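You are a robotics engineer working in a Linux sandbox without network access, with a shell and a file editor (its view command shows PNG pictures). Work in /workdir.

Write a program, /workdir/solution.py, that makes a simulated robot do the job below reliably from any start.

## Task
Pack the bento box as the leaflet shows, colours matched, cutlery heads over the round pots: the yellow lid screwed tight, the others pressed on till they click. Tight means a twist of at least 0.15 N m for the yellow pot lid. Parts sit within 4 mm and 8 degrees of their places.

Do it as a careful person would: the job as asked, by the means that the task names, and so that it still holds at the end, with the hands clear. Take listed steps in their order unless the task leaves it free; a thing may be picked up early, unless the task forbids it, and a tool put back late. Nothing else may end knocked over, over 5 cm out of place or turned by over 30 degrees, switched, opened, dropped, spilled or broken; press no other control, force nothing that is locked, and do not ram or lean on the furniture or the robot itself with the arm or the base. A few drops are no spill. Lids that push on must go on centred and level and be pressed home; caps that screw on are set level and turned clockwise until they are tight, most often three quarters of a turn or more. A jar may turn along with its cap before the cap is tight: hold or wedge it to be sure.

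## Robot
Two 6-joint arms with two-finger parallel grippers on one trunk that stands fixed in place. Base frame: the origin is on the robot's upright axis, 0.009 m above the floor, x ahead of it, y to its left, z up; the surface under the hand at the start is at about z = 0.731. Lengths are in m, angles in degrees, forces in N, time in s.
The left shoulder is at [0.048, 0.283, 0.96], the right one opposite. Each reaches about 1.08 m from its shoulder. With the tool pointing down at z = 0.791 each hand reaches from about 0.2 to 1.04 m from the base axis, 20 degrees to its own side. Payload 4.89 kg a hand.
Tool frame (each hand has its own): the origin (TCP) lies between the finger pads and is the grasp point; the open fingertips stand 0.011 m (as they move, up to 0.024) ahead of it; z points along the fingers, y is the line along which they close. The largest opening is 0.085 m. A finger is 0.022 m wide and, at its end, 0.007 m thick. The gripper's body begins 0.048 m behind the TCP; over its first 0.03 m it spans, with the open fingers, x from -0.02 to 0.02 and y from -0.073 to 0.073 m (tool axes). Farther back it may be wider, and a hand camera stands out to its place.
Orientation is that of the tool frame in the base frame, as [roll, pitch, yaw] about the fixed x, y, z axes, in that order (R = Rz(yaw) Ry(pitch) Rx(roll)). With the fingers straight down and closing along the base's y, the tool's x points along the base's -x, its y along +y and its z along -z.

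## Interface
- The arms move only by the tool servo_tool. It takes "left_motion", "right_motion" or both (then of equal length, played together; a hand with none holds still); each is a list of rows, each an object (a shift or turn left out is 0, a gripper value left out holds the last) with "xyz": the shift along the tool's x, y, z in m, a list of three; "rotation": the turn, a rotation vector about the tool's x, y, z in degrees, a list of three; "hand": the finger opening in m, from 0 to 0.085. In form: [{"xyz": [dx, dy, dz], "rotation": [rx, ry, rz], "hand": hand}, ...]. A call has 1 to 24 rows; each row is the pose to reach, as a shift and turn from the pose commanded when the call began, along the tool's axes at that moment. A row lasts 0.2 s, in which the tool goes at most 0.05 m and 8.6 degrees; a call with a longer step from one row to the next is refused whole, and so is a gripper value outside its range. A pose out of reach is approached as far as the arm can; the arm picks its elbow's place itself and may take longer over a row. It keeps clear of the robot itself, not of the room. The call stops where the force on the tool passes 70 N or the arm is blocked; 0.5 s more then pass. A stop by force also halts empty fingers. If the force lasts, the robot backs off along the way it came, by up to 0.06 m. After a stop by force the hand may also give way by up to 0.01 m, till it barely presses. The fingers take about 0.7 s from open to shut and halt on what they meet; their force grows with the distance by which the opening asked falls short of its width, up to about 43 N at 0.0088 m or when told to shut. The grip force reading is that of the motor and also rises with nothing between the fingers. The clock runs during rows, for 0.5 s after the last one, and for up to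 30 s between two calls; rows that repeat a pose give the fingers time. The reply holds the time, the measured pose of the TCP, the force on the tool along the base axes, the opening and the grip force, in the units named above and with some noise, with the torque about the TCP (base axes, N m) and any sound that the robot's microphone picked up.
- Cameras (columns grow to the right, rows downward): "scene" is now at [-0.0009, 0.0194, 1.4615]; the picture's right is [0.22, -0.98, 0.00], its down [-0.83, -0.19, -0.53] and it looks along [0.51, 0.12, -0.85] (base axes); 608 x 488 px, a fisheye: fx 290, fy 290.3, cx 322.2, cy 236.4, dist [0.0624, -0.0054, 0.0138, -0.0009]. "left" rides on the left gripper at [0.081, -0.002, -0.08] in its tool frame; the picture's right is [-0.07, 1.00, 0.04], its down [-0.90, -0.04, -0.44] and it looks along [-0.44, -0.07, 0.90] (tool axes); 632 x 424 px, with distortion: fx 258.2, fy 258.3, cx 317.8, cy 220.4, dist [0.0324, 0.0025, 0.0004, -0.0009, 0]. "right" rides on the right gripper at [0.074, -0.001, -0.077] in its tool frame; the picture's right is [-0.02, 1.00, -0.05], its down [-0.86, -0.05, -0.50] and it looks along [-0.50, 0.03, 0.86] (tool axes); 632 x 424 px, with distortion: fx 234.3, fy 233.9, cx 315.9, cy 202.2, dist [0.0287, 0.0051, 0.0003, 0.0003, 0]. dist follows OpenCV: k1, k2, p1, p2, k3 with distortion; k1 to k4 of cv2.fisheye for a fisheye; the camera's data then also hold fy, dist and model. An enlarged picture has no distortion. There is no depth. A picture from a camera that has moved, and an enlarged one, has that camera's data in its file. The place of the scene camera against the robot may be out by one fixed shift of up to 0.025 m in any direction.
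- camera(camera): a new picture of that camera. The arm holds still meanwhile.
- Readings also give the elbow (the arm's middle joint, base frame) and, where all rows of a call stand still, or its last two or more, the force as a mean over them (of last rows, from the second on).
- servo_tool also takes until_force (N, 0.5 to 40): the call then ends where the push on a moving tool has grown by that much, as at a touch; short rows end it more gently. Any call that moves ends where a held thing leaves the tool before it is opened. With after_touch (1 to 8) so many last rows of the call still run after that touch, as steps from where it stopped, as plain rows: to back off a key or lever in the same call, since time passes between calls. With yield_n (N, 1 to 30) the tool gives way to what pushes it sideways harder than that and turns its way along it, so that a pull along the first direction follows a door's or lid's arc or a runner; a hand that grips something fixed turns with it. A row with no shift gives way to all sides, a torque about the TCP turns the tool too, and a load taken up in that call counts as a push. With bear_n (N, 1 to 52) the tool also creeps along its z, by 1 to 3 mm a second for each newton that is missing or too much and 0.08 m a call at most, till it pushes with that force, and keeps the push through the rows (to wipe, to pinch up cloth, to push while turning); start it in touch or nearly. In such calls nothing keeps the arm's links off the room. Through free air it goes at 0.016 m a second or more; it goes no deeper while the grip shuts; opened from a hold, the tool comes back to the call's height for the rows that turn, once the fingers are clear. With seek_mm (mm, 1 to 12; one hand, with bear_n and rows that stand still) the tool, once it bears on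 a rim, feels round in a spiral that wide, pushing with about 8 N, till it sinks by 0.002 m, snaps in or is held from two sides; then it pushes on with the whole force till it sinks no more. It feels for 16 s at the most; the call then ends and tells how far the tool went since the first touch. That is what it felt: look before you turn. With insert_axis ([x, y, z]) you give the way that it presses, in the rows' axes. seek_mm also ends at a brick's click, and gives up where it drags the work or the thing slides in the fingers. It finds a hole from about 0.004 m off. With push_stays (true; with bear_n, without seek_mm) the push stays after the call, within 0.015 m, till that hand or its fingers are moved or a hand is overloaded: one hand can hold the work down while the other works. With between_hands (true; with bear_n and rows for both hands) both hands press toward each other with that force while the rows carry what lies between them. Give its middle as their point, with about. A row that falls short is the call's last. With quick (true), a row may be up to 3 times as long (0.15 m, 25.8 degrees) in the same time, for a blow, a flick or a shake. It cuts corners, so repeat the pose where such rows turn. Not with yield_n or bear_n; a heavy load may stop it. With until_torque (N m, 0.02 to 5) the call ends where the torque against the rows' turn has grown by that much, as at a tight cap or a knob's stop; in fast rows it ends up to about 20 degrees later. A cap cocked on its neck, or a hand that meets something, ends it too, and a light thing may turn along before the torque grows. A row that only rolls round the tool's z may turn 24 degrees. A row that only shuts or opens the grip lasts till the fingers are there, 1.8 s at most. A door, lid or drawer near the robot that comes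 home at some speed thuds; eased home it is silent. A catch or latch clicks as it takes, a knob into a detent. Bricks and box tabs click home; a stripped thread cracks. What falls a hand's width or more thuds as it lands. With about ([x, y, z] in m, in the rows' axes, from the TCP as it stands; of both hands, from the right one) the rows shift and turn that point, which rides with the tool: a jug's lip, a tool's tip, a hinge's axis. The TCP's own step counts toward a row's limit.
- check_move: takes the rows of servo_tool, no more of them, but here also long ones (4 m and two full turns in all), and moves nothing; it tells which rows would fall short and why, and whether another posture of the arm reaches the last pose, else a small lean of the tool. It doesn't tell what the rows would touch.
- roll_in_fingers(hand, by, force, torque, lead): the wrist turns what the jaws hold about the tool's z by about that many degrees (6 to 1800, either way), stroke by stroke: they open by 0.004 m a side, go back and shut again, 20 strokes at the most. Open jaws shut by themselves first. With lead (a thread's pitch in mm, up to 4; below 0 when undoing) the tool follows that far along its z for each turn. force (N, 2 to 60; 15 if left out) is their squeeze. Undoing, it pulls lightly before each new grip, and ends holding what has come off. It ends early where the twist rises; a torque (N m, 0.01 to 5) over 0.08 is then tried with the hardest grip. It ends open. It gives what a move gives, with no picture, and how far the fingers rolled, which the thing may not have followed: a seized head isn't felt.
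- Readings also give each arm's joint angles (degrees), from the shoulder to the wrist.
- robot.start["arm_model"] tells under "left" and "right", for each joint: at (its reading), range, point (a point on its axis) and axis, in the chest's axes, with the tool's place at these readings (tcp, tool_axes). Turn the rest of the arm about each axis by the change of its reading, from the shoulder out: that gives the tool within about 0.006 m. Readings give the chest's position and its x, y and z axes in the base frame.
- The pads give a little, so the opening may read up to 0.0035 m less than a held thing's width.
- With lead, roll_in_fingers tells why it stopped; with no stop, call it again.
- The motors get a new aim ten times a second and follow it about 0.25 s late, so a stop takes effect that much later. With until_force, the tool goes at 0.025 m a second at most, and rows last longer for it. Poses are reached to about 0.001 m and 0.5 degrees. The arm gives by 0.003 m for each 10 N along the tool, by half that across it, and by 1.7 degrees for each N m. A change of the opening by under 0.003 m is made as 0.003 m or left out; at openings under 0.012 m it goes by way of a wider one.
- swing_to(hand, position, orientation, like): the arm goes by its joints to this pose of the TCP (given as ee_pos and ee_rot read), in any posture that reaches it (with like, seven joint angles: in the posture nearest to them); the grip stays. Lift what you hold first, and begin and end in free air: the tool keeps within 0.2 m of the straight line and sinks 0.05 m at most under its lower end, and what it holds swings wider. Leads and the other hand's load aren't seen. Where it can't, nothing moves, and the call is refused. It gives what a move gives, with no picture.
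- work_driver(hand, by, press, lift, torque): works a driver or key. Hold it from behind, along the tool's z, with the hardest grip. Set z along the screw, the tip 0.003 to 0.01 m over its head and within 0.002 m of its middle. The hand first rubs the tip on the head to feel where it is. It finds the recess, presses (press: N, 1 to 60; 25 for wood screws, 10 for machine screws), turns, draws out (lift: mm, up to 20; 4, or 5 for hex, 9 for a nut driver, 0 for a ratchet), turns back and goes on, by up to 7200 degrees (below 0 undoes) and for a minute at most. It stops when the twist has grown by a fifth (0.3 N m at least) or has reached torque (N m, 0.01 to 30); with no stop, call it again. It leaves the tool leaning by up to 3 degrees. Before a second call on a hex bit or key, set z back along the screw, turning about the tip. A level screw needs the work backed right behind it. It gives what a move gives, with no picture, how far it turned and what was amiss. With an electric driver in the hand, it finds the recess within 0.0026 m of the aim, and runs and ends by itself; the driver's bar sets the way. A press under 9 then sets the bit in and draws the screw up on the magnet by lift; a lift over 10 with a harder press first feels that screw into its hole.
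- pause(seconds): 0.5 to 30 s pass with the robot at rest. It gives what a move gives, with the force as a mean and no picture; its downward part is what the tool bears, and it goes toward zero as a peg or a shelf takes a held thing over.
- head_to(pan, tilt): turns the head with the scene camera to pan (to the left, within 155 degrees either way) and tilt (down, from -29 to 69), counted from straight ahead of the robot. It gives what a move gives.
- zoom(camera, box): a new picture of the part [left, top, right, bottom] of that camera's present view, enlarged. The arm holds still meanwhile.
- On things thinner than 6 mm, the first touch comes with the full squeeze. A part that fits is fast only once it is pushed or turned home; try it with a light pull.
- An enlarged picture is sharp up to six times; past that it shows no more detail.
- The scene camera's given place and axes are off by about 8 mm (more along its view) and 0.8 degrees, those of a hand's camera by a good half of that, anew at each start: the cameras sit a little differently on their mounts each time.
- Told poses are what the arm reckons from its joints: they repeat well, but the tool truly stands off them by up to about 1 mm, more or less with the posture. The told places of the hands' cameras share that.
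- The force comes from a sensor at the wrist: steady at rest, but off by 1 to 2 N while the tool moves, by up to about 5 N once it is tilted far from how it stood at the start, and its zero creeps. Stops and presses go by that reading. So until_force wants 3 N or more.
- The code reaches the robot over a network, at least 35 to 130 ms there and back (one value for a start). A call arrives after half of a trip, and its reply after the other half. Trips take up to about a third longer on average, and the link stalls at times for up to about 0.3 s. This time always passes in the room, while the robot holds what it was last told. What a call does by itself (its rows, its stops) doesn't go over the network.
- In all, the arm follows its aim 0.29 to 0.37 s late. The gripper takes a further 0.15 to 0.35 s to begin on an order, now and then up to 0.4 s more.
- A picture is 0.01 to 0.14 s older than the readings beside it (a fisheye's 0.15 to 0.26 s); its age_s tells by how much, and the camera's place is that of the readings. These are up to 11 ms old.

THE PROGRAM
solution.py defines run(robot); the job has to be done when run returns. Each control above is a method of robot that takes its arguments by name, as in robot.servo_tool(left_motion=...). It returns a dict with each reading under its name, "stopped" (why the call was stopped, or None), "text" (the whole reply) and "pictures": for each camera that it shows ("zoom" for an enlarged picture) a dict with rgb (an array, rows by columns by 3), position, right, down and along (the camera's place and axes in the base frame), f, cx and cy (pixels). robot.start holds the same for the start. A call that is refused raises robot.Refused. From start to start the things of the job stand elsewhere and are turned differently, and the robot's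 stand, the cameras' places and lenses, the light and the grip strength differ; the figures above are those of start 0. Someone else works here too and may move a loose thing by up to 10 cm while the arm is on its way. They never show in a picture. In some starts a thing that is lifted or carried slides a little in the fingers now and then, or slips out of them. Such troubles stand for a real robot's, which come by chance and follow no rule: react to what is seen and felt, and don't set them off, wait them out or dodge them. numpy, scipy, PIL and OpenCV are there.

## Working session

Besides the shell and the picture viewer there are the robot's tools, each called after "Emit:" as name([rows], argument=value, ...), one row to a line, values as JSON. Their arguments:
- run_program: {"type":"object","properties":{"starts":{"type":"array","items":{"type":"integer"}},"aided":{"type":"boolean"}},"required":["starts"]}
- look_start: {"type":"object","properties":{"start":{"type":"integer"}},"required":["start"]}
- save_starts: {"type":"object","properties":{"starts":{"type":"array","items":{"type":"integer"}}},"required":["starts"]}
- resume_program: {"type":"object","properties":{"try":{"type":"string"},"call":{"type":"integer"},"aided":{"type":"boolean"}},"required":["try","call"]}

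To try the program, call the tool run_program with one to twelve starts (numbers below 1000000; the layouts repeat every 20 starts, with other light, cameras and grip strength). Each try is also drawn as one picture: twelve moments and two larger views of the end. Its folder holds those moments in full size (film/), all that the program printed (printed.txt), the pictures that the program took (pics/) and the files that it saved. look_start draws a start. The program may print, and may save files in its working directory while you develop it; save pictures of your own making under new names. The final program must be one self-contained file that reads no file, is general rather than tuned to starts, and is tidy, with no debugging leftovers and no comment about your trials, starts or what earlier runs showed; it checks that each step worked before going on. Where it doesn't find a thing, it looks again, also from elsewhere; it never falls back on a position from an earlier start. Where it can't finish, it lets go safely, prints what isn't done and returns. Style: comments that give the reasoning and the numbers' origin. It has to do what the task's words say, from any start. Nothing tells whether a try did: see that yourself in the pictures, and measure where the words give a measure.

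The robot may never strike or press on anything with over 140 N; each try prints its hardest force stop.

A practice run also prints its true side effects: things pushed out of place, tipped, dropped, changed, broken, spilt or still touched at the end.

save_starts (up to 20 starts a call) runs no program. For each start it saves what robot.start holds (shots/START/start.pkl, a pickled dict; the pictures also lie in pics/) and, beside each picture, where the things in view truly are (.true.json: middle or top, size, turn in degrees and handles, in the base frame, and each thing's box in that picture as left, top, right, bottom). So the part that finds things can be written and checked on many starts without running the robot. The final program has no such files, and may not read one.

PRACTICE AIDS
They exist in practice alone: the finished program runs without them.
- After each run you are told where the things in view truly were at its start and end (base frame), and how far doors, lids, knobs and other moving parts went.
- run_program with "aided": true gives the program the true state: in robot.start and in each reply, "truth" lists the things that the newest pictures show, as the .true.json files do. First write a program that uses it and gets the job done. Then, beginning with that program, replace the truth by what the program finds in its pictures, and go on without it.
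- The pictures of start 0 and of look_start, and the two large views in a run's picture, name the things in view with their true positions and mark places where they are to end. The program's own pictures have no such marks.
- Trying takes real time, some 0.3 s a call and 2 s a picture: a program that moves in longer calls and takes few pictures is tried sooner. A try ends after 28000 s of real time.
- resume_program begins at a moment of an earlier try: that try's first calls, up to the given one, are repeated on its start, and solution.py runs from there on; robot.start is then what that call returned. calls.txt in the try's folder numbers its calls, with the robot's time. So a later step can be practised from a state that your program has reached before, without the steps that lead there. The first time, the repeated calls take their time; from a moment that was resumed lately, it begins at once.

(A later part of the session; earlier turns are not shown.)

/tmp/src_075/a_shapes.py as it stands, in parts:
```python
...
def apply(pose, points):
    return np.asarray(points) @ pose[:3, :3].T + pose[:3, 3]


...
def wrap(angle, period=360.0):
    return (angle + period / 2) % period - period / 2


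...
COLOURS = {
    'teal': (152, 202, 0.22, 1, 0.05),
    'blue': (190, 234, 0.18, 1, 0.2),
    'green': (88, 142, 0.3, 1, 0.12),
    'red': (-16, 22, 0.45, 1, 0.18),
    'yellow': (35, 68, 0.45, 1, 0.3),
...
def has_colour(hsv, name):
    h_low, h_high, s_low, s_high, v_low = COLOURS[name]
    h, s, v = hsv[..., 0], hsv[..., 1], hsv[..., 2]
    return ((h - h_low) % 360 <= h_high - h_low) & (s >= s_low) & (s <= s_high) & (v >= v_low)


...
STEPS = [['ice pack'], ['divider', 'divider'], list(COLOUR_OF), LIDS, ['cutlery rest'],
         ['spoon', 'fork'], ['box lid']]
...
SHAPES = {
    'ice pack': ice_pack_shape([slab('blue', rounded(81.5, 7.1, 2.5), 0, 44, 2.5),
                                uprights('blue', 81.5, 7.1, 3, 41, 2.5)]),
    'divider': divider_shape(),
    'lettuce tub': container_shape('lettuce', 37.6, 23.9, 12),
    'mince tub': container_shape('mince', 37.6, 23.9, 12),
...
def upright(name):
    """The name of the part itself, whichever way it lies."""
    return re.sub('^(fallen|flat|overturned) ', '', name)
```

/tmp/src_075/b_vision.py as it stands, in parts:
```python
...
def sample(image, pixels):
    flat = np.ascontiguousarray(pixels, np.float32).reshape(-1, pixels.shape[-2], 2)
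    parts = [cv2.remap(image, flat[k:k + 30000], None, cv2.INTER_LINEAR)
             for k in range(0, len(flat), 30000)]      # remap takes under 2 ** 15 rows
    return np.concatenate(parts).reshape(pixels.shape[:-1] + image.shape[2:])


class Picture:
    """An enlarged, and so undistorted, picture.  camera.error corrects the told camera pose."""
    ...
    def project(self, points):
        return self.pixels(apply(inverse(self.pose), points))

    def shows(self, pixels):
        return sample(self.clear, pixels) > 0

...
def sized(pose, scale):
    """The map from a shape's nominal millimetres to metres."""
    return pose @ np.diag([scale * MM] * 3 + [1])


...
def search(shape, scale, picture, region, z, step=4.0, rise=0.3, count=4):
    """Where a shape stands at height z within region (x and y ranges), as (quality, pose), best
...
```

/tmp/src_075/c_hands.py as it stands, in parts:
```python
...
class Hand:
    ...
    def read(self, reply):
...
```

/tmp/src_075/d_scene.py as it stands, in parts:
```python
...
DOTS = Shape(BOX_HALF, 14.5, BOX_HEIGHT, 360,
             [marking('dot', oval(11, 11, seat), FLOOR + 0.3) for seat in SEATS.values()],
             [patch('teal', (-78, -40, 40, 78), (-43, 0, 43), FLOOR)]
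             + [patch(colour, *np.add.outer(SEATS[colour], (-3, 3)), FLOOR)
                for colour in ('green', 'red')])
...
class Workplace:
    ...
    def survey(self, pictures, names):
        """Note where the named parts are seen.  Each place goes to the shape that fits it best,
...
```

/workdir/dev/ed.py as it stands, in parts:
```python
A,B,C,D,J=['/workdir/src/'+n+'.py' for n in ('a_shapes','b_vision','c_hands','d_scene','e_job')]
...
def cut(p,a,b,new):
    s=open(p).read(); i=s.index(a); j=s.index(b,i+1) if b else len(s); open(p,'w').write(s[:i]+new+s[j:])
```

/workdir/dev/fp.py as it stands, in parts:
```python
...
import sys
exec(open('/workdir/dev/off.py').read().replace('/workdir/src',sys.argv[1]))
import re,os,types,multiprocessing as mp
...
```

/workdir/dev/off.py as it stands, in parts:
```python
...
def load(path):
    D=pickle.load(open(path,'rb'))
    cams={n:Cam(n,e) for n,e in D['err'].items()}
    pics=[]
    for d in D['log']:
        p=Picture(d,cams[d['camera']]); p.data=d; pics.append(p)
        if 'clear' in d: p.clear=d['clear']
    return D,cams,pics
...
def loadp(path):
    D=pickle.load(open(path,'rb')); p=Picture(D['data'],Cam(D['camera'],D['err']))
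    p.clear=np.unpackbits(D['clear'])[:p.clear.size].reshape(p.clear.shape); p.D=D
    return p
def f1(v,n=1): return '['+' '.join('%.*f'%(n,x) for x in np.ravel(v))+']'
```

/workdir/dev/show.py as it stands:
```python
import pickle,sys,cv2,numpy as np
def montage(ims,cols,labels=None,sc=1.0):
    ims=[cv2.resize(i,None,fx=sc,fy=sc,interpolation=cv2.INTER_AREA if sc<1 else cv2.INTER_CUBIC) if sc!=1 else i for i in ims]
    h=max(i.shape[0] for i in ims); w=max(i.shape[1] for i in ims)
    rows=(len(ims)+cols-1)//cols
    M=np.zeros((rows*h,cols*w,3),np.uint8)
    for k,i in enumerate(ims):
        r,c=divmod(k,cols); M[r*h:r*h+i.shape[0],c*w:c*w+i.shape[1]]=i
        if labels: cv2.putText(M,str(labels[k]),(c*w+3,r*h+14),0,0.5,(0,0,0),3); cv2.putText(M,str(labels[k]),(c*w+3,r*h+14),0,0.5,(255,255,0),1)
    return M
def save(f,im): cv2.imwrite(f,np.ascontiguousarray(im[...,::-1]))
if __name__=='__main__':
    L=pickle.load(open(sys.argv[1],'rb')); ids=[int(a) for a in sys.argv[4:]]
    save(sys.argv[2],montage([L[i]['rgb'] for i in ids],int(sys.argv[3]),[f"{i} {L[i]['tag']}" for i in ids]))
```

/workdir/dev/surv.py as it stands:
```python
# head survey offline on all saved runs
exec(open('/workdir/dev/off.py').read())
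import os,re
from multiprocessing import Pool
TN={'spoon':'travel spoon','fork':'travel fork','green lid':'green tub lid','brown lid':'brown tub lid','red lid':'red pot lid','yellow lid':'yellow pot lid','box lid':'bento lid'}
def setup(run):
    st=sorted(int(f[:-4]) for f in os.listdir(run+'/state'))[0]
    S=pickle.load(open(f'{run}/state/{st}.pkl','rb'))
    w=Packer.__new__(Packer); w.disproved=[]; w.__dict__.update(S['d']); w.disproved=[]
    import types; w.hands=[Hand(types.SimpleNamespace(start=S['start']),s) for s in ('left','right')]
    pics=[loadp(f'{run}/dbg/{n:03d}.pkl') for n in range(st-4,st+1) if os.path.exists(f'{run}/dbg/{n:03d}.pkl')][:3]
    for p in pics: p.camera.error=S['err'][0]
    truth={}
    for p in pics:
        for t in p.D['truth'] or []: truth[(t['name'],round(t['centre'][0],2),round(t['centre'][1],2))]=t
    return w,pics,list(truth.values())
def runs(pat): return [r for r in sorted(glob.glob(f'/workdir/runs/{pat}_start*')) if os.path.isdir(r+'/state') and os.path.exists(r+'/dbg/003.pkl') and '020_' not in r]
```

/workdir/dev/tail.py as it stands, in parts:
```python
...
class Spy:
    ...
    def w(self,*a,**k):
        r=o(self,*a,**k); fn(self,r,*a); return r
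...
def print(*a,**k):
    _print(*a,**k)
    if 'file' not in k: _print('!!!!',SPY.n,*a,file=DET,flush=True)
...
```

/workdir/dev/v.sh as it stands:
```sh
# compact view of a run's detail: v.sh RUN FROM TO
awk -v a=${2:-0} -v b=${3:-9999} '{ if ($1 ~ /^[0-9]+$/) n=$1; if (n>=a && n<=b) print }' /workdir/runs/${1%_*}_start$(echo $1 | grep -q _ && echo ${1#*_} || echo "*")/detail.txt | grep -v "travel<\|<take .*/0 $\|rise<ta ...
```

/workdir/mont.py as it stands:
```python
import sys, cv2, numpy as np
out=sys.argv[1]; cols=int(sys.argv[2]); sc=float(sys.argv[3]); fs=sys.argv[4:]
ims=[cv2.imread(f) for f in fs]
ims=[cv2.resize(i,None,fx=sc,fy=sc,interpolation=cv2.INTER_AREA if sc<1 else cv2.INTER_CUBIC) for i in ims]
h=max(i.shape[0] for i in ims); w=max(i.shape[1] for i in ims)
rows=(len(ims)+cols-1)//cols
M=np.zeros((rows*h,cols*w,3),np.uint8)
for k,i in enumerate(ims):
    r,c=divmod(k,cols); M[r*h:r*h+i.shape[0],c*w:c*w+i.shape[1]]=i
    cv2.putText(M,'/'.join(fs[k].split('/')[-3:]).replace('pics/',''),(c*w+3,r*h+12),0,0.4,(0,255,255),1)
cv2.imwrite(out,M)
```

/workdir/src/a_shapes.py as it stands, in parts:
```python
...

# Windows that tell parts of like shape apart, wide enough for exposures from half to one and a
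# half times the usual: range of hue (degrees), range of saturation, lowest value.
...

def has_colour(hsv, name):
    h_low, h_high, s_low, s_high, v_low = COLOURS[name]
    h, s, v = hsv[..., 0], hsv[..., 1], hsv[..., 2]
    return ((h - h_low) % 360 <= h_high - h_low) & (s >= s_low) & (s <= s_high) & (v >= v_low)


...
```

View /tmp/m.png

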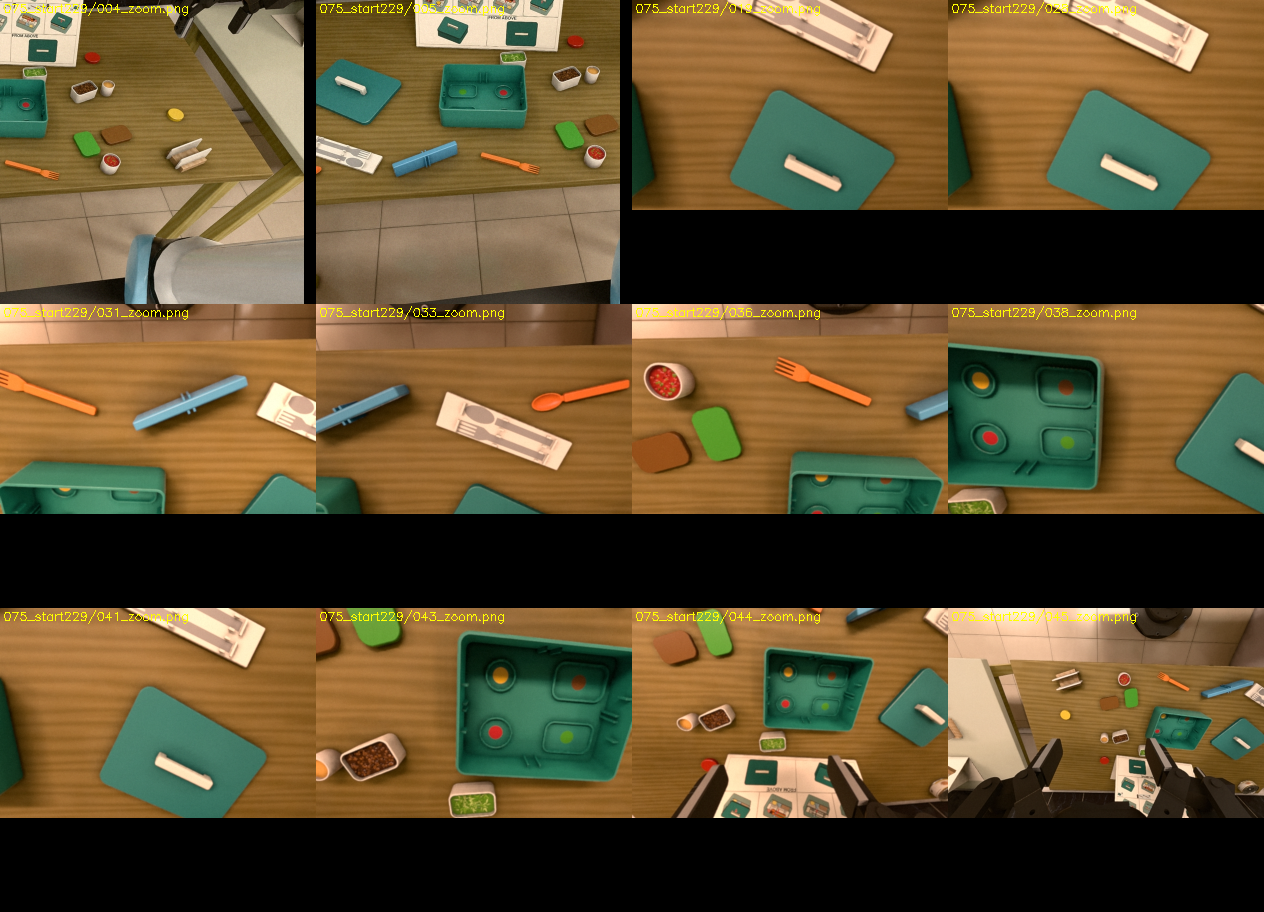

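```bash
cd /workdir && cat > dev/cols2.py <<'E'
exec(open('/workdir/dev/off.py').read())
import multiprocessing as mp,re,os
cv2.setNumThreads(1)
def one(d):
    out=[]
    try: L=open(d+'/detail.txt').read()
    except Exception: return out
    if 'calibrate' not in L and 'spot_dots' not in L: return out
    want={}
    for m in re.finditer(r' (\d+) fit (take|inspect|find_box|remeasure) ([a-z ]+) (\S+) d',L):
        if float(m[4])>0.7: want.setdefault(int(m[1]),(m[2],m[3]))
    for m in re.finditer(r' (\d+) (?:search|fit|askew) .*\n== approach ([a-z ]+) \[',L): want[int(m[1])]=('approach',m[2])
    for m in re.finditer(r'^(\d+) [lr] move<travel<spot_dots',L,re.M): want[int(m[1])+1]=('dots','other')
    for n,(who,name) in want.items():
        f=f'{d}/dbg/{n:03d}.pkl'
        if who in('find_box','remeasure','take') or not os.path.exists(f): continue
        p=loadp(f); c=[x for x in p.D['fits'] if x[0]==name]
        if not c: continue
        _,s,po,su=max(c,key=lambda x:x[3])
        if su<0.6: continue
        sh=DOTS if who=='dots' else SHAPES.get(name)
        if sh is None: continue
        for col,pts,facing in sh.patches:
            px=p.project(apply(sized(po,s),pts)); ok=p.shows(px)
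            if ok.sum()<3: continue
            rgb=sample(p.smooth,px)[ok]
            out.append((d[5:],n,p.camera.name,who,name,col,rgb))
    return out
R=sum(mp.Pool(2).map(one,sorted(d for d in glob.glob('runs/0*_start*') if int(d[5:8])>=30),1),[])
pickle.dump(R,open('tmp/cols2.pkl','wb')); print(len(R),len({r[0] for r in R}))
E
time python3 dev/cols2.py
cat > /tmp/c.py <<'E'
exec(open('/workdir/dev/off.py').read())
R=pickle.load(open('/workdir/tmp/cols2.pkl','rb'))
G={}
for d,n,cam,who,name,col,rgb in R:
    hsv=cv2.cvtColor(np.median(rgb,0)[None,None].astype(np.float32),cv2.COLOR_RGB2HSV)[0,0]
    hsv[0]=wrap(hsv[0]-COLOURS[col][0])+COLOURS[col][0]
    G.setdefault((name,col,who),[]).append((*hsv,d))
for k,r in sorted(G.items()):
    a=np.array([x[:3] for x in r])
    if len(a)>20: print('%-28s %4d h %s sd %.1f s %s v %s'%(' '.join(k)[:28],len(a),f1(np.percentile(a[:,0],(0,2,50,98,100)),0),a[:,0].std(),f1(np.percentile(a[:,1],(0,2,50,98,100)),2),f1(np.percentile(a[:,2],(0,2,50)),2)),COLOURS[k[1]])
E
python3 /tmp/c.py
```

```text
5420 84
box lid teal approach         102 h [165 166 174 188 192] sd 5.6 s [0.49 0.50 0.66 0.78 0.80] v [0.29 0.31 0.41] (152, 202, 0.22, 1, 0.05)
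box lid teal inspect           46 h [166 167 177 189 190] sd 6.6 s [0.49 0.51 0.64 0.77 0.78] v [0.35 0.35 0.48] (152, 202, 0.22, 1, 0.05)
box lid white approach        102 h [-164 -148 46 160 166] sd 60.2 s [0.00 0.01 0.09 0.19 0.22] v [0.56 0.61 0.76] (0, 360, 0, 0.36, 0.28)
box lid white inspect          46 h [-169 -164 46 151 169] sd 69.5 s [0.00 0.00 0.10 0.20 0.21] v [0.53 0.59 0.85] (0, 360, 0, 0.36, 0.28)
brown lid brown approach       90 h [22 26 31 38 40] sd 3.4 s [0.63 0.65 0.79 0.92 0.93] v [0.22 0.24 0.38] (10, 50, 0.38, 1, 0.1)
brown lid brown inspect        51 h [21 25 31 37 38] sd 3.5 s [0.57 0.61 0.75 0.89 0.92] v [0.29 0.32 0.41] (10, 50, 0.38, 1, 0.1)
cutlery rest white approach    76 h [-177 -158 49 163 165] sd 69.0 s [0.00 0.01 0.08 0.19 0.20] v [0.58 0.60 0.78] (0, 360, 0, 0.36, 0.28)
cutlery rest white inspect     71 h [-168 -161 58 167 175] sd 73.0 s [0.00 0.02 0.08 0.19 0.21] v [0.42 0.54 0.70] (0, 360, 0, 0.36, 0.28)
divider white approach        324 h [-179 -170 43 166 179] sd 84.8 s [0.00 0.02 0.09 0.20 0.25] v [0.56 0.59 0.79] (0, 360, 0, 0.36, 0.28)
divider white inspect         304 h [-171 -165 27 161 174] sd 98.7 s [0.00 0.00 0.07 0.18 0.24] v [0.79 0.83 0.95] (0, 360, 0, 0.36, 0.28)
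dressing pot dressing approa   78 h [31 33 40 47 51] sd 4.0 s [0.54 0.58 0.71 0.82 0.85] v [0.44 0.49 0.67] (20, 62, 0.25, 1, 0.25)
dressing pot dressing inspec   77 h [30 31 39 49 50] sd 4.4 s [0.48 0.50 0.60 0.72 0.76] v [0.65 0.70 0.88] (20, 62, 0.25, 1, 0.25)
fork orange approach          168 h [21 22 28 34 35] sd 2.8 s [0.75 0.81 0.94 1.00 1.00] v [0.52 0.55 0.77] (8, 54, 0.42, 1, 0.3)
green lid green approach       99 h [98 100 111 129 131] sd 6.7 s [0.37 0.43 0.75 0.86 0.87] v [0.33 0.36 0.48] (88, 142, 0.3, 1, 0.12)
green lid green inspect        49 h [100 100 110 120 122] sd 5.1 s [0.60 0.60 0.73 0.86 0.86] v [0.40 0.42 0.50] (88, 142, 0.3, 1, 0.12)
ice pack blue approach        101 h [194 197 206 212 213] sd 4.2 s [0.46 0.51 0.61 0.71 0.71] v [0.57 0.61 0.75] (190, 234, 0.18, 1, 0.2)
ice pack blue inspect          54 h [194 195 205 212 212] sd 4.0 s [0.47 0.48 0.58 0.65 0.66] v [0.70 0.74 0.88] (190, 234, 0.18, 1, 0.2)
lettuce tub lettuce approach   82 h [75 76 86 96 97] sd 4.7 s [0.59 0.62 0.77 0.89 0.93] v [0.36 0.36 0.47] (62, 125, 0.25, 1, 0.12)
lettuce tub lettuce inspect    78 h [73 77 87 98 100] sd 5.1 s [0.55 0.56 0.69 0.82 0.85] v [0.34 0.43 0.56] (62, 125, 0.25, 1, 0.12)
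mince tub mince approach       82 h [21 22 28 36 40] sd 4.0 s [0.60 0.64 0.79 0.94 0.95] v [0.17 0.20 0.27] (-5, 52, 0.15, 1, 0.04)
mince tub mince inspect        78 h [15 18 26 36 38] sd 4.5 s [0.59 0.60 0.72 0.89 0.93] v [0.22 0.24 0.32] (-5, 52, 0.15, 1, 0.04)
other green dots              881 h [96 101 113 146 182] sd 10.9 s [0.43 0.54 0.73 0.93 0.97] v [0.16 0.21 0.44] (88, 142, 0.3, 1, 0.12)
other red dots                881 h [-178 -5 5 15 160] sd 18.7 s [0.09 0.38 0.85 0.99 1.00] v [0.12 0.24 0.54] (-16, 22, 0.45, 1, 0.18)
other teal dots               881 h [154 166 178 188 190] sd 5.9 s [0.45 0.60 0.77 0.90 0.94] v [0.22 0.24 0.35] (152, 202, 0.22, 1, 0.05)
red lid red approach           77 h [-4 -2 6 14 15] sd 4.4 s [0.76 0.78 0.89 0.99 1.00] v [0.36 0.48 0.64] (-16, 22, 0.45, 1, 0.18)
red lid red inspect            52 h [-5 -5 5 13 13] sd 4.5 s [0.71 0.72 0.82 0.96 0.98] v [0.55 0.63 0.82] (-16, 22, 0.45, 1, 0.18)
salsa pot salsa approach       89 h [2 3 11 16 19] sd 3.6 s [0.78 0.81 0.93 0.99 1.00] v [0.32 0.41 0.55] (-18, 42, 0.35, 1, 0.15)
salsa pot salsa inspect        76 h [-1 1 11 21 24] sd 5.2 s [0.65 0.69 0.83 0.96 0.98] v [0.55 0.57 0.72] (-18, 42, 0.35, 1, 0.15)
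spoon orange approach         164 h [21 22 27 34 43] sd 3.3 s [0.74 0.78 0.93 1.00 1.00] v [0.50 0.53 0.79] (8, 54, 0.42, 1, 0.3)
yellow lid yellow approach     80 h [40 42 49 56 58] sd 3.7 s [0.63 0.78 0.94 1.00 1.00] v [0.50 0.58 0.80] (35, 68, 0.45, 1, 0.3)
yellow lid yellow inspect      75 h [41 43 50 56 58] sd 3.7 s [0.82 0.84 0.95 1.00 1.00] v [0.53 0.61 0.76] (35, 68, 0.45, 1, 0.3)
real	0m13.728s
user	0m9.826s
sys	0m3.957s
```

```bash
cd /workdir && cat > /tmp/h.py <<'E'
exec(open('/workdir/dev/off.py').read())
old=dict(COLOURS)
COLOURS['teal']=(130,210,0.2,1,0.05); COLOURS['green']=(62,142,0.3,1,0.12)
for n in (7,13,21,35):
    p=loadp('/workdir/runs/075_start229/dbg/%03d.pkl'%n)
    f=[(q,po,s) for s in (0.94,1,1.06) for q,po in search(DOTS,s,p,[(0.53,0.77),(-0.22,0.03)],0.735,step=6.0,rise=15.0,count=1)]
    q,po,s=max(f,key=lambda e:e[0]); print(n,'%.2f'%q,s,f1(po[:3,3]*1000))
    for col,pts,_ in DOTS.patches:
        rgb=sample(p.smooth,p.project(apply(sized(po,s),pts))); hsv=cv2.cvtColor(rgb[None],cv2.COLOR_RGB2HSV)[0]
        print('  ',col,f1(hsv[:,0],0),f1(hsv[:,1].mean(),2))
for n,name in ((25,'ice pack'),(25,'fork'),(27,'cutlery rest'),(27,'spoon'),(29,'green lid'),(29,'brown lid'),(29,'salsa pot'),(15,'box lid'),(35,'mince tub'),(35,'lettuce tub')):
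    p=loadp('/workdir/runs/075_start229/dbg/%03d.pkl'%n)
    for k in COLOURS:
        a=old[k]; COLOURS[k]=(a[0]-20,min(a[1]+20,a[0]+340),a[2]*0.8,a[3]*1.3,a[4])
    f=[(q,po,s) for s in (0.94,1,1.06) for q,po in search(SHAPES[name],s,p,[(0.3,0.9),(-0.5,0.5)],0.735,rise=15.0,count=1)]
    q,po,s=max(f,key=lambda e:e[0]); print(n,name,'%.2f'%q,s,f1(po[:3,3]*1000))
    for col,pts,_ in SHAPES[name].patches:
        rgb=sample(p.smooth,p.project(apply(sized(po,s),pts))); hsv=cv2.cvtColor(rgb[None],cv2.COLOR_RGB2HSV)[0]
        print('  ',col,f1(np.median(hsv,0),2),f1(np.median(rgb,0),2),old[col])
for c in ('left','right','scene'):
    im=cv2.imread(f'/workdir/runs/075_start229/pics/000_{c}.png')[...,::-1]/255.
    m=im.min(2); print(c,f1(im[m>np.percentile(m,97)].mean(0),2))
E
python3 /tmp/h.py
```

```text
7 0.99 0.94 [648.8 -127.8 746.7]
   teal [154 151 153 152 150 152 148 149 153 150 150 155] [0.61]
   green [90 90 90 90] [0.79]
   red [1 1 1 1] [0.84]
13 0.99 0.94 [649.1 -127.9 746.7]
   teal [153 150 154 152 151 152 150 148 153 151 151 155] [0.61]
   green [90 90 90 90] [0.79]
   red [1 1 1 1] [0.83]
21 1.00 0.94 [648.8 -127.5 746.7]
   teal [153 151 154 151 151 152 150 148 153 150 151 154] [0.61]
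   green [90 90 89 90] [0.79]
   red [1 2 1 2] [0.84]
35 1.00 0.94 [649.0 -125.9 745.8]
   teal [155 153 155 152 151 151 149 149 151 151 150 154] [0.61]
   green [90 90 90 90] [0.80]
   red [1 1 2 1] [0.83]
25 ice pack 0.99 0.94 [479.5 26.0 747.0]
   blue [192.48 0.34 0.77] [0.51 0.72 0.77] (190, 234, 0.18, 1, 0.2)
25 fork 0.78 1 [458.5 -172.1 738.1]
   orange [27.48 0.77 1.00] [1.00 0.58 0.23] (8, 54, 0.42, 1, 0.3)
   orange [27.23 0.76 1.00] [1.00 0.58 0.24] (8, 54, 0.42, 1, 0.3)
27 cutlery rest 0.90 0.94 [530.2 228.1 746.8]
   white [32.71 0.28 1.00] [1.00 0.87 0.72] (0, 360, 0, 0.36, 0.28)
27 spoon 0.99 1 [482.1 344.3 726.1]
   orange [18.95 0.86 1.00] [1.00 0.41 0.14] (8, 54, 0.42, 1, 0.3)
   orange [17.77 0.83 1.00] [1.00 0.41 0.17] (8, 54, 0.42, 1, 0.3)
29 green lid 0.95 0.94 [520.5 -326.4 742.7]
   green [93.87 0.73 0.61] [0.36 0.61 0.16] (88, 142, 0.3, 1, 0.12)
29 brown lid 0.85 0.94 [541.4 -414.3 746.3]
   brown [26.25 0.83 0.59] [0.59 0.31 0.10] (10, 50, 0.38, 1, 0.1)
29 salsa pot 0.92 0.94 [441.1 -361.4 745.3]
   salsa [7.98 0.85 0.78] [0.78 0.23 0.12] (-18, 42, 0.35, 1, 0.15)
15 box lid 0.99 0.94 [736.9 214.5 748.1]
   teal [157.82 0.44 0.44] [0.24 0.44 0.37] (152, 202, 0.22, 1, 0.05)
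   white [27.70 0.33 1.00] [1.00 0.82 0.67] (0, 360, 0, 0.36, 0.28)
35 mince tub 0.88 0.94 [699.8 -364.0 744.9]
   mince [23.53 0.83 0.37] [0.37 0.17 0.07] (-5, 52, 0.15, 1, 0.04)
35 lettuce tub 0.84 0.94 [785.1 -230.5 748.5]
   lettuce [65.96 0.68 0.54] [0.51 0.54 0.16] (62, 125, 0.25, 1, 0.12)
left [1.00 0.96 0.79]
right [1.00 0.90 0.79]
scene [0.99 0.94 0.88]
```

```bash
cd /workdir && cat > /tmp/c2.py <<'E'
exec(open('/workdir/dev/off.py').read())
R=pickle.load(open('/workdir/tmp/cols2.pkl','rb'))
W={};T={}
for d,n,cam,who,name,col,rgb in R:
    m=np.median(rgb,0)
    if col=='white' and m.max()<0.97 and who=='approach': W.setdefault((d,cam),[]).append(np.log(m[[0,2]]/m[1]))
    if col=='teal' and who=='dots': T.setdefault((d,cam),[]).append(np.log(m[2]/m[1]))
def white(d,cam,mode):
    im=cv2.GaussianBlur(cv2.imread(f'/workdir/runs/{d}/pics/000_{cam}.png')[...,::-1]/255.,(0,0),1).reshape(-1,3)
    if mode==1: im=im[im.max(1)<0.97]
    m=im.min(1); w=np.median(im[m>np.percentile(m,97)],0)
    return np.log(w[[0,2]]/w[1])
print('within-run sd white',np.sqrt(np.mean([np.var(v,0) for v in W.values() if len(v)>2],0)),'teal b/g',np.sqrt(np.mean([np.var(v) for v in T.values()])))
for mode in (0,1):
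    a=np.array([[*np.mean(v,0),*white(*k,mode)] for k,v in W.items()])
    print(mode,'mean',a.mean(0).round(3),'sd',a.std(0).round(3),'resid',(a[:,:2]-a[:,2:]).std(0).round(3),abs(a[:,:2]-a[:,2:]).max(0).round(3))
    t=np.array([[np.mean(v),white(*k,mode)[1]] for k,v in T.items()])
    print('  teal',t.mean(0).round(3),t.std(0).round(3),(t[:,0]-t[:,1]).std().round(3),np.corrcoef(t.T)[0,1].round(2))
    print('  229',white('075_start229','left',mode).round(3),white('075_start229','right',mode).round(3))
t=sorted((np.mean(v).round(3),k) for k,v in T.items()); print(t[:6],t[-4:])
E
python3 /tmp/c2.py
```

```text
within-run sd white [0.00248289 0.00316403] teal b/g 0.018645255
0 mean [ 0.009 -0.06   0.022 -0.05 ] sd [0.054 0.055 0.048 0.054] resid [0.055 0.064] [0.149 0.173][ WARN:0@7.912] global loadsave.cpp:275 findDecoder imread_('/workdir/runs/070_start199/pics/000_left.png'): can't open/read file: check file path/integrity
Traceback (most recent call last):
  File "/tmp/c2.py", line 17, in <module>
    t=np.array([[np.mean(v),white(*k,mode)[1]] for k,v in T.items()])
                            ~~~~~^^^^^^^^^
  File "/tmp/c2.py", line 9, in white
    im=cv2.GaussianBlur(cv2.imread(f'/workdir/runs/{d}/pics/000_{cam}.png')[...,::-1]/255.,(0,0),1).reshape(-1,3)
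                        ~~~~~~~~~~~~~~~~~~~~~~~~~~~~~~~~~~~~~~~~~~~~~~~~~~~^^^^^^^^^^
TypeError: 'NoneType' object is not subscriptable
```

```bash
cd /workdir && cat > /tmp/c3.py <<'E'
exec(open('/workdir/dev/off.py').read())
R=pickle.load(open('/workdir/tmp/cols2.pkl','rb'))
W={}
for d,n,cam,who,name,col,rgb in R:
    m=np.median(rgb,0)
    if col=='white' and m.max()<0.97: W.setdefault((d,cam),[]).append(m/m[1])
W={k:np.median(v,0) for k,v in W.items()}
a=np.log(np.array(list(W.values()))[:,[0,2]]); print(len(a),'cast',np.percentile(a,(0,5,50,95,100),axis=0).round(2).T,'corr',np.corrcoef(a.T)[0,1].round(2))
lr=np.array([[*np.log(W[d,'left'][[0,2]]),*np.log(W[d,'right'][[0,2]])] for d,c in W if c=='left' and (d,'right') in W]); print(np.corrcoef(lr.T).round(2))
rnd=np.random.default_rng(0); G={}
for d,n,cam,who,name,col,rgb in R:
    if (d,cam) not in W: continue
    m=np.median(rgb,0)
    if not has_colour(cv2.cvtColor(m[None,None].astype(np.float32),cv2.COLOR_RGB2HSV),col).all(): continue
    g=rnd.multivariate_normal(a.mean(0),np.cov(a.T)*1.8**2,30)
    x=np.clip(m/W[d,cam]*np.exp(np.c_[g[:,0],0*g[:,0],g[:,1]]),0,1)
    hsv=cv2.cvtColor(x[None].astype(np.float32),cv2.COLOR_RGB2HSV)[0]
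    mid=(COLOURS[col][0]+COLOURS[col][1])/2
    hsv[:,0]=wrap(hsv[:,0]-mid)+mid
    G.setdefault((col,who=='dots'),[]).append(hsv)
for k,r in sorted(G.items()):
    a=np.vstack(r); print('%-18s h %s s %s in %.3f'%(k,f1(np.percentile(a[:,0],(0.5,2,50,98,99.5)),0),f1(np.percentile(a[:,1],(0.5,50,98,99.5)),2),has_colour(a,k[0]).mean()),COLOURS[k[0]])
E
python3 /tmp/c3.py
```

```text
140 cast [[-0.13 -0.07  0.    0.11  0.15]
 [-0.19 -0.15 -0.05  0.03  0.06]] corr -0.04
[[ 1.   -0.    0.79  0.11]
 [-0.    1.    0.03  0.86]
 [ 0.79  0.03  1.   -0.12]
 [ 0.11  0.86 -0.12  1.  ]]
('blue', False)    h [181 188 205 215 217] s [0.37 0.60 0.73 0.75] in 0.964 (190, 234, 0.18, 1, 0.2)
('brown', False)   h [20 22 31 43 46] s [0.55 0.78 0.92 0.93] in 0.999 (10, 50, 0.38, 1, 0.1)
('dressing', False) h [27 29 39 56 62] s [0.43 0.65 0.81 0.83] in 0.995 (20, 62, 0.25, 1, 0.25)
('green', False)   h [97 100 110 123 126] s [0.58 0.76 0.86 0.87] in 1.000 (88, 142, 0.3, 1, 0.12)
('green', True)    h [97 100 113 137 142] s [0.48 0.74 0.94 0.96] in 0.994 (88, 142, 0.3, 1, 0.12)
('lettuce', False) h [67 71 87 99 103] s [0.54 0.73 0.87 0.91] in 0.999 (62, 125, 0.25, 1, 0.12)
('mince', False)   h [14 17 27 39 42] s [0.53 0.76 0.94 0.95] in 1.000 (-5, 52, 0.15, 1, 0.04)
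('orange', False)  h [19 21 28 37 39] s [0.70 0.93 1.00 1.00] in 1.000 (8, 54, 0.42, 1, 0.3)
('red', False)     h [-7 -4 5 14 15] s [0.69 0.87 1.00 1.00] in 1.000 (-16, 22, 0.45, 1, 0.18)
('red', True)      h [-8 -5 5 14 16] s [0.46 0.86 0.99 1.00] in 0.995 (-16, 22, 0.45, 1, 0.18)
('salsa', False)   h [0 2 11 20 24] s [0.64 0.88 0.99 1.00] in 1.000 (-18, 42, 0.35, 1, 0.15)
('teal', False)    h [151 157 176 196 199] s [0.46 0.66 0.78 0.81] in 0.992 (152, 202, 0.22, 1, 0.05)
('teal', True)     h [157 161 178 194 197] s [0.55 0.77 0.90 0.92] in 0.998 (152, 202, 0.22, 1, 0.05)
('white', False)   h [2 8 92 349 358] s [0.00 0.12 0.29 0.33] in 0.998 (0, 360, 0, 0.36, 0.28)
('yellow', False)  h [38 40 50 63 66] s [0.64 0.94 1.00 1.00] in 0.998 (35, 68, 0.45, 1, 0.3)
```

```bash
cd /workdir && ls -lt dev/surv*.py dev/expo.py; cat dev/surv4.py; echo -----; cat dev/surv3.py; echo ----; cat dev/expo.py; cat dev/ed.py
```

```text
-rw-r--r-- 1 agent agent  804 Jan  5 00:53 dev/surv4.py
-rw-r--r-- 1 agent agent 1142 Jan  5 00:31 dev/surv.py
-rw-r--r-- 1 agent agent  698 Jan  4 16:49 dev/surv3.py
-rw-r--r-- 1 agent agent 1198 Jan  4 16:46 dev/surv2.py
-rw-r--r-- 1 agent agent  893 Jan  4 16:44 dev/surv1.py
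-rw-r--r-- 1 agent agent 1997 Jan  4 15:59 dev/expo.py
exec(open('/workdir/dev/surv.py').read())
def one(run):
    w,pics,truth=setup(run); old=w.loose
    w.survey(pics,sum(STEPS,[])); out=[]
    for name,pose in w.loose:
        T=[t['centre'][:2] for t in truth if t['name']==TN.get(name,name)] if truth else [p[:2,3] for n,p in old if n==name]
        d=[np.linalg.norm(np.array(t)-pose[:2,3]) for t in T]
        if not d or min(d)>0.016: out.append('%s off %s at %s'%(name,f1(np.array(d)*1000,0),f1(pose[:2,3]*1000,0)))
    miss=[n for n in SHAPES if n==upright(n) and n not in dict(w.loose)]
    return run[-12:]+' %d '%(len(w.loose))+' '.join(out)+(' MISSING %s'%miss if miss else '')
if __name__=='__main__':
    with Pool(2) as P:
        for l in P.imap(one,sum((runs(a) for a in sys.argv[1:]),[])):
            if not l.endswith(' 15 '): print(l)
-----
exec(open('/workdir/dev/surv.py').read())
def one(run):
    w,pics,truth=setup(run); t0=time.time()
    w.survey(pics,SHAPES); out=[]; used=set()
    for name,pose in w.loose:
        T=[t for t in truth if t['name']==TN.get(name,name)]
        d=[np.linalg.norm(np.array(t['centre'][:2])-pose[:2,3]) for t in T]
        if not d or min(d)>0.016: out.append('%s off %s'%(name,f1(np.array(d)*1000,0)))
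    miss=[n for n in SHAPES if n not in dict(w.loose)]
    return run[-12:]+' %d %.0fs '%(len(w.loose),time.time()-t0)+' '.join(out)+(' MISSING %s'%miss if miss else '')
if __name__=='__main__':
    with Pool(2) as P:
        for l in P.imap(one,sum((runs(a) for a in sys.argv[1:]),[])): print(l)
----
# searches on approach pictures brought to extreme exposures / casts
import re,os
os.environ['OMP_NUM_THREADS']='1'; os.environ['OPENBLAS_NUM_THREADS']='1'
exec(open('/workdir/dev/off.py').read())
from multiprocessing import Pool
cv2.setNumThreads(1)
MED={'lettuce tub':.5,'mince tub':.28,'salsa pot':.54,'dressing pot':.71,'green lid':.49,'brown lid':.38,'red lid':.64,'yellow lid':.77,'ice pack':.8,'divider':.85,'cutlery rest':.85,'box lid':.44,'spoon':.8,'fork':.8}
CASES=[(0.52,(1,1,1)),(1.65,(1,1,1)),(1.0,(1.08,1,0.9)),(1.0,(0.92,1,1.1)),(1.0,(1,1.07,1)),(1.0,(1,0.93,1))]
jobs=[]
for d in sorted(glob.glob('/workdir/runs/%s_start*'%sys.argv[1])):
    last=None
    for l in open(d+'/detail.txt'):
        m=re.match(r'\s*(\d+) search',l)
        if m: last=int(m[1])
        m=re.match(r'== approach (.*) \[(.*?)\] (\S+)',l)
        if m and (len(sys.argv)<3 or m[1] in sys.argv[2:]): jobs.append((d,last,m[1],pose_of(np.array(m[2].split(),float)/1000,float(m[3]))))
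def relit(p,g):
    q=Picture(dict(p.D['data'],rgb=np.clip(p.D['data']['rgb']*g,0,255).astype(np.uint8)),p.camera); q.clear=p.clear; return q
def work(j):
    d,n,name,pose=j; p=loadp(d+'/dbg/%03d.pkl'%n); s=p.D['fits'][0][1]; sh=SHAPES[name]
    px=p.project(apply(sized(pose,s),sh.patches[0][1])); v=np.median(sample(p.smooth,px)[p.shows(px)].max(-1))/MED[name]
    out=[]
    for e,c in CASES:
        q=relit(p,np.array(c)*(e/v if e!=1 else 1))
        r=search(sh,s,q,around(pose,0.016),pose[2,3])
        out.append((r[0][0],1000*apart(r[0][1],pose)) if r else (0,0))
    return name,d[14:].replace('_start','_')+':%d'%n,out
if __name__=='__main__':
    R=Pool(os.cpu_count()).map(work,jobs)
    for name in MED:
        r=[x for x in R if x[0]==name]
        if not r: continue
        a=np.array([x[2] for x in r])
        print('%-13s %d'%(name,len(r)),' | '.join('%2d %.2f %.1f'%((a[:,k,0]<0.5).sum(),a[:,k,0].min(),a[a[:,k,0]>0.5,k,1].max(initial=0)) for k in range(len(CASES))),r[a[:,:,0].min(1).argmin()][1])
A,B,C,D,J=['/workdir/src/'+n+'.py' for n in ('a_shapes','b_vision','c_hands','d_scene','e_job')]
T='/workdir/dev/tail.py'
def sub(p,a,b):
    s=open(p).read(); assert a in s,(p,a); open(p,'w').write(s.replace(a,b))
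def cut(p,a,b,new):
    s=open(p).read(); i=s.index(a); j=s.index(b,i+1) if b else len(s); open(p,'w').write(s[:i]+new+s[j:])
```

```bash
cd /workdir && cat dev/surv.py && python3 - <<'E'
exec(open('/workdir/dev/ed.py').read())
cut(A,"# Windows that tell parts","def has_colour",'''# Windows that tell parts of like shape apart: range of hue (degrees), range of saturation, lowest
# value.  They allow for exposures from half to one and a half times the usual, and for a colour
# cast that makes red or blue a quarter stronger or weaker.
COLOURS = {
    'teal': (138, 204, 0.22, 1, 0.05),
    'blue': (178, 234, 0.18, 1, 0.2),
    'green': (76, 146, 0.3, 1, 0.12),
    'red': (-16, 22, 0.45, 1, 0.18),
    'yellow': (32, 72, 0.45, 1, 0.3),
    'orange': (8, 54, 0.42, 1, 0.3),
    'brown': (10, 52, 0.38, 1, 0.1),
    'white': (0, 360, 0, 0.43, 0.28),
    'shaded white': (0, 360, 0, 0.43, 0),
    'any food': (0, 360, 0.33, 1, 0),
    'lettuce': (55, 125, 0.25, 1, 0.12),
    'mince': (-5, 52, 0.15, 1, 0.04),
    'salsa': (-18, 42, 0.35, 1, 0.15),
    'dressing': (20, 68, 0.25, 1, 0.25),
}


''')
E
cat > dev/surv5.py <<'E'
# the survey under colour casts: argv = src dir, runs...
import sys
exec(open('/workdir/dev/surv.py').read().replace("exec(open('/workdir/dev/off.py').read())","exec(open('/workdir/dev/off.py').read().replace('/workdir/src',sys.argv[1]))"))
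CASTS=eval(sys.argv[2])
def one(job):
    run,g=job
    w,pics,truth=setup(run); old=w.loose
    if g!=(1,1,1):
        new=[]
        for p in pics:
            q=Picture(dict(p.D['data'],rgb=np.clip(p.D['data']['rgb']*np.array(g),0,255).astype(np.uint8)),p.camera); q.clear=p.clear; new.append(q)
        pics=new
    t=time.process_time(); w.survey(pics,sum(STEPS,[])); out=[]; t=time.process_time()-t
    for name,pose in w.loose:
        T=[t['centre'][:2] for t in truth if t['name']==TN.get(name,name)] if truth else [p[:2,3] for n,p in old if n==name]
        d=[np.linalg.norm(np.array(t)-pose[:2,3]) for t in T]
        if not d or min(d)>0.016: out.append('%s off %s'%(name,f1(np.array(d)*1000,0)))
    miss=[n for n in SHAPES if n==upright(n) and n not in dict(w.loose)]
    return run[-12:]+str(g)+' %d '%(len(w.loose))+' '.join(out)+(' MISSING %s'%miss if miss else ''),t
if __name__=='__main__':
    ts=[]
    with Pool(2) as P:
        for l,t in P.imap(one,list(product(sum((runs(a) for a in sys.argv[3:]),[]),CASTS))):
            ts.append(t)
            if not l.endswith(' 15 '): print(l,flush=True)
    print(len(ts),'t mean %.1f max %.1f'%(np.mean(ts),max(ts)))
E
echo OLD; timeout 280 python3 dev/surv5.py /tmp/src_075 "[(1,1,1)]" 061 064 075; echo NEW; timeout 280 python3 dev/surv5.py /workdir/src "[(1,1,1)]" 061 064 075
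```

```text
# head survey offline on all saved runs
exec(open('/workdir/dev/off.py').read())
import os,re
from multiprocessing import Pool
TN={'spoon':'travel spoon','fork':'travel fork','green lid':'green tub lid','brown lid':'brown tub lid','red lid':'red pot lid','yellow lid':'yellow pot lid','box lid':'bento lid'}
def setup(run):
    st=sorted(int(f[:-4]) for f in os.listdir(run+'/state'))[0]
    S=pickle.load(open(f'{run}/state/{st}.pkl','rb'))
    w=Packer.__new__(Packer); w.disproved=[]; w.__dict__.update(S['d']); w.disproved=[]
    import types; w.hands=[Hand(types.SimpleNamespace(start=S['start']),s) for s in ('left','right')]
    pics=[loadp(f'{run}/dbg/{n:03d}.pkl') for n in range(st-4,st+1) if os.path.exists(f'{run}/dbg/{n:03d}.pkl')][:3]
    for p in pics: p.camera.error=S['err'][0]
    truth={}
    for p in pics:
        for t in p.D['truth'] or []: truth[(t['name'],round(t['centre'][0],2),round(t['centre'][1],2))]=t
    return w,pics,list(truth.values())
def runs(pat): return [r for r in sorted(glob.glob(f'/workdir/runs/{pat}_start*')) if os.path.isdir(r+'/state') and os.path.exists(r+'/dbg/003.pkl') and '020_' not in r]
OLD
NEW
```

```bash
cd /workdir && export OMP_NUM_THREADS=1 OPENBLAS_NUM_THREADS=1 && sed -i 's/^CASTS=/cv2.setNumThreads(1)\nCASTS=/' dev/surv5.py && (echo OLD; python3 dev/surv5.py /tmp/src_075 "[(1,1,1)]" 075; echo NEW; python3 dev/surv5.py /workdir/src "[(1,1,1)]" 075) 2>&1
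```

```text
OLD
11 t mean 40.3 max 51.2
NEW
11 t mean 54.6 max 78.4
```

```bash
cd /workdir && W=170 sh dev/v.sh 075_217 464 507
```

```text
 464 fit inspect fork 0.99 d [0.8 -0.3 0.0] [0.0 0.0 -0.1] at [606.0 -12.3 804.0] -8.3
 464 fit rides_on_stop fork 0.89 d [-2.0 0.0 1.3] [-0.0 -1.0 -0.1] at [604.1 -12.0 805.2] -8.3
 466 search spoon [0.78 0.72 0.54 0.40 0.36 0.19] [331.5 103.5 746.5] -90.5
 466 search overturned spoon [0.79 0.78 0.69 0.36 0.26 0.15] [329.9 103.2 747.1] -88.5
 466 fit way_up other 0.79 d [-0.7 0.2 0.0] [0.0 0.0 0.0] at [331.7 104.2 746.7] -90.5
 469 search spoon [0.94 0.94 0.94 0.69 0.45 0.17] [329.5 104.2 746.6] -88.7
 469 search overturned spoon [0.85 0.84 0.70 0.37 0.22 0.21] [329.5 103.9 747.0] -88.7
 469 fit way_up other 0.62 d [0.2 -0.1 0.0] [0.0 0.0 0.0] at [329.4 104.0 746.7] -88.7
== approach spoon [329.4 104.2 746.7] -88.7 merit 8.1 room 89.5
 473 fit take spoon 0.86 d [0.2 0.4 0.0] [0.0 0.0 0.1] at [329.8 104.0 746.7] -88.6
 469 fit take spoon 0.88 d [-0.2 -0.2 0.4] [0.0 0.0 -0.1] at [329.7 104.2 747.1] -88.6
475 l fingers<grips<take 2 p [329.1 127.1 773.8] [-180.0 0.1 91.0] F [0.3 0.1 1.4] T [0.02 0.07 0.04] w 12.3/34 
476 l move<rise<lift 5 p [329.0 127.0 793.5] [-180.0 0.1 91.0] F [0.3 0.5 0.3] T [-0.05 0.07 0.00] w 12.3/35 
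477 l move<lift<bring_in 7 p [329.5 126.5 858.7] [-180.0 0.1 91.0] F [-0.3 0.0 1.0] T [-0.01 -0.01 -0.01] w 12.3/35 
 479 fit find_box box 0.89 d [-0.0 0.1 0.0] [0.0 0.0 -0.0] at [603.8 -25.7 746.7] -8.2
480 l move<sight<set_in 2 p [544.5 -31.5 858.1] [179.8 0.0 171.9] F [0.1 0.5 0.3] T [-0.09 0.02 0.00] w 12.3/34 
 479 fit remeasure cutlery rest 0.85 d [0.0 -0.0 0.0] [0.0 0.0 0.0] at [603.9 -26.0 795.8] -8.1
 482 fit held spoon 0.83 d [-0.9 0.1 -0.1] [0.0 0.0 0.2] at [566.5 -34.4 830.9] -7.9
 482 fit held spoon 0.79 d [-0.3 0.1 -0.5] [0.0 -0.0 0.2] at [567.1 -34.5 830.4] -7.9
 482 fit held spoon 0.79 d [-0.2 0.1 4.5] [0.0 -0.0 0.2] at [567.1 -34.5 830.4] -7.9
 482 fit held spoon 0.76 d [0.4 0.6 3.5] [0.0 0.0 0.2] at [567.8 -34.1 824.5] -7.9
 482 fit held spoon 0.59 d [-0.3 1.1 2.1] [0.0 0.0 0.2] at [567.2 -33.5 818.1] -7.9
 482 fit held spoon 0.93 d [-4.7 -0.1 6.2] [0.0 0.1 0.2] at [562.7 -34.1 833.2] -7.9
 482 fit held spoon 0.94 d [-3.2 0.4 1.6] [0.0 -0.1 0.3] at [570.1 -34.7 828.6] -7.8
 482 fit held spoon 0.93 d [1.2 -0.1 6.3] [0.0 0.2 0.2] at [562.6 -34.1 833.3] -7.9
== held spoon seen [-2.8 0.4 2.4] tilt 0.2
483 l move<set_in<bring_in 3 p [576.2 -36.1 861.0] [179.8 0.0 171.9] F [0.3 1.0 0.2] T [-0.18 0.07 -0.01] w 12.3/34 
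484 l feel<lower 5 p [576.0 -36.4 844.5] [179.8 0.0 171.9] F [0.5 -0.2 0.8] T [0.04 0.09 0.02] w 12.3/35 
485 l feel<set_down<lower 13 p [575.9 -36.3 836.7] [179.8 -0.1 171.9] F [0.9 -0.8 1.9] T [0.12 0.17 0.02] w 12.3/35 stopped in row 9 (
486 l bear<set_down<lower<set_in 8 {'bear_n': 8} p [576.5 -36.6 835.3] [179.8 -0.5 171.9] F [-0.5 -0.2 6.7] T [0.11 0.34 0.02] w 12.3/35 
487 l relax<lower<set_in<bring_in 3 p [576.5 -36.8 835.5] [179.8 -0.4 171.9] F [-0.1 -0.4 5.5] T [0.14 0.29 0.00] w 12.3/35 
488 l move<lower 3 p [576.4 -35.6 838.4] [-179.8 -0.2 171.5] F [-0.1 0.1 0.0] T [-0.02 0.00 0.00] w 12.3/35 
489 l feel<set_down<lower 9 p [576.4 -35.4 836.1] [-179.9 -0.2 171.5] F [0.9 -0.7 1.8] T [0.10 0.15 0.02] w 12.3/35 stopped in row 5 (
490 l bear<set_down<lower<set_in 8 {'bear_n': 8} p [576.6 -35.7 835.8] [-179.9 -0.5 171.5] F [0.0 0.1 7.7] T [0.14 0.30 0.01] w 12.3/34 
491 l relax<lower<set_in<bring_in 3 p [576.6 -35.7 836.0] [-179.9 -0.3 171.5] F [0.6 -0.2 3.9] T [0.10 0.20 0.02] w 12.3/35 
492 l move<lower 3 p [575.4 -37.7 839.3] [-179.9 0.3 171.5] F [0.7 0.2 1.0] T [-0.02 0.12 0.00] w 12.3/34 
493 l feel<set_down<lower 9 p [576.1 -38.1 837.8] [-179.8 0.3 171.5] F [0.2 -0.2 2.5] T [-0.02 -0.01 0.00] w 12.3/34 stopped in row 4 (
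494 l move<lower 3 p [573.9 -36.0 841.7] [-179.8 0.2 171.5] F [0.3 -0.8 0.8] T [0.10 0.06 -0.02] w 12.3/35 
495 l feel<set_down<lower 11 p [574.6 -36.0 835.8] [-179.8 0.1 171.5] F [0.4 -0.1 1.9] T [0.02 0.09 0.00] w 12.3/35 stopped in row 7 (
496 l bear<set_down<lower<set_in 8 {'bear_n': 8} p [574.7 -36.5 834.7] [-179.8 -0.3 171.5] F [0.9 -0.2 7.5] T [0.11 0.45 -0.01] w 12.3/35 
497 l relax<lower<set_in<bring_in 3 p [574.6 -36.5 835.0] [-179.8 0.0 171.5] F [0.7 0.0 3.6] T [0.02 0.27 0.00] w 12.3/34 
498 l move<lower 3 p [577.6 -36.5 838.6] [-179.8 0.2 171.5] F [0.4 -0.5 0.7] T [0.07 0.08 -0.01] w 12.3/35 
499 l feel<set_down<lower 9 p [577.6 -36.6 834.9] [-179.7 0.0 171.5] F [0.4 0.3 1.0] T [-0.05 0.09 0.00] w 12.3/35 stopped in row 6 (
== lower spoon True off [-1.5 0.3 -1.4] [0.3 -0.1 0.1]
500 l fingers<let_go<bring_in 2 p [577.6 -36.6 834.9] [179.8 0.0 171.5] F [0.4 0.1 0.5] T [-0.02 0.08 -0.01] w 15.0/0 
501 l move<withdraw<let_go 5 p [577.9 -36.5 849.9] [179.8 0.0 171.5] F [0.9 0.0 0.2] T [0.01 0.13 -0.01] w 15.0/0 
502 l move<rise<withdraw 2 p [577.5 -36.4 864.1] [179.8 -0.1 171.5] F [0.4 0.5 0.5] T [-0.10 0.07 -0.01] w 15.0/0 
 505 fit find_box box 0.91 d [0.2 0.2 0.2] [0.0 0.0 0.0] at [604.0 -25.6 746.9] -8.1
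506 l move<inspect 3 p [613.3 -41.4 893.4] [179.8 0.0 172.0] F [-0.4 0.4 0.0] T [-0.06 -0.06 0.03] w 85.1/0 
 507 fit inspect spoon 0.94 d [-2.9 0.2 0.0] [0.0 0.0 -0.5] at [599.0 -39.4 804.0] -8.5
 507 fit rides_on_stop spoon 0.94 d [-0.0 0.0 0.0] [-0.0 -0.0 -0.0] at [599.0 -39.4 804.0] -8.5
 505 fit remeasure cutlery rest 0.98 d [0.1 0.1 0.0] [0.0 0.0 0.4] at [604.3 -25.8 795.8] -7.7
==== state 507 left [['box lid']] cpu 57
```

```bash
cd /workdir && python3 mont.py /tmp/m.png 2 1.0 runs/075_start217/dbg/473.jpg runs/075_start217/dbg/482.jpg runs/075_start217/dbg/505.jpg runs/075_start217/dbg/507.jpg
```

```text
(no output)
```

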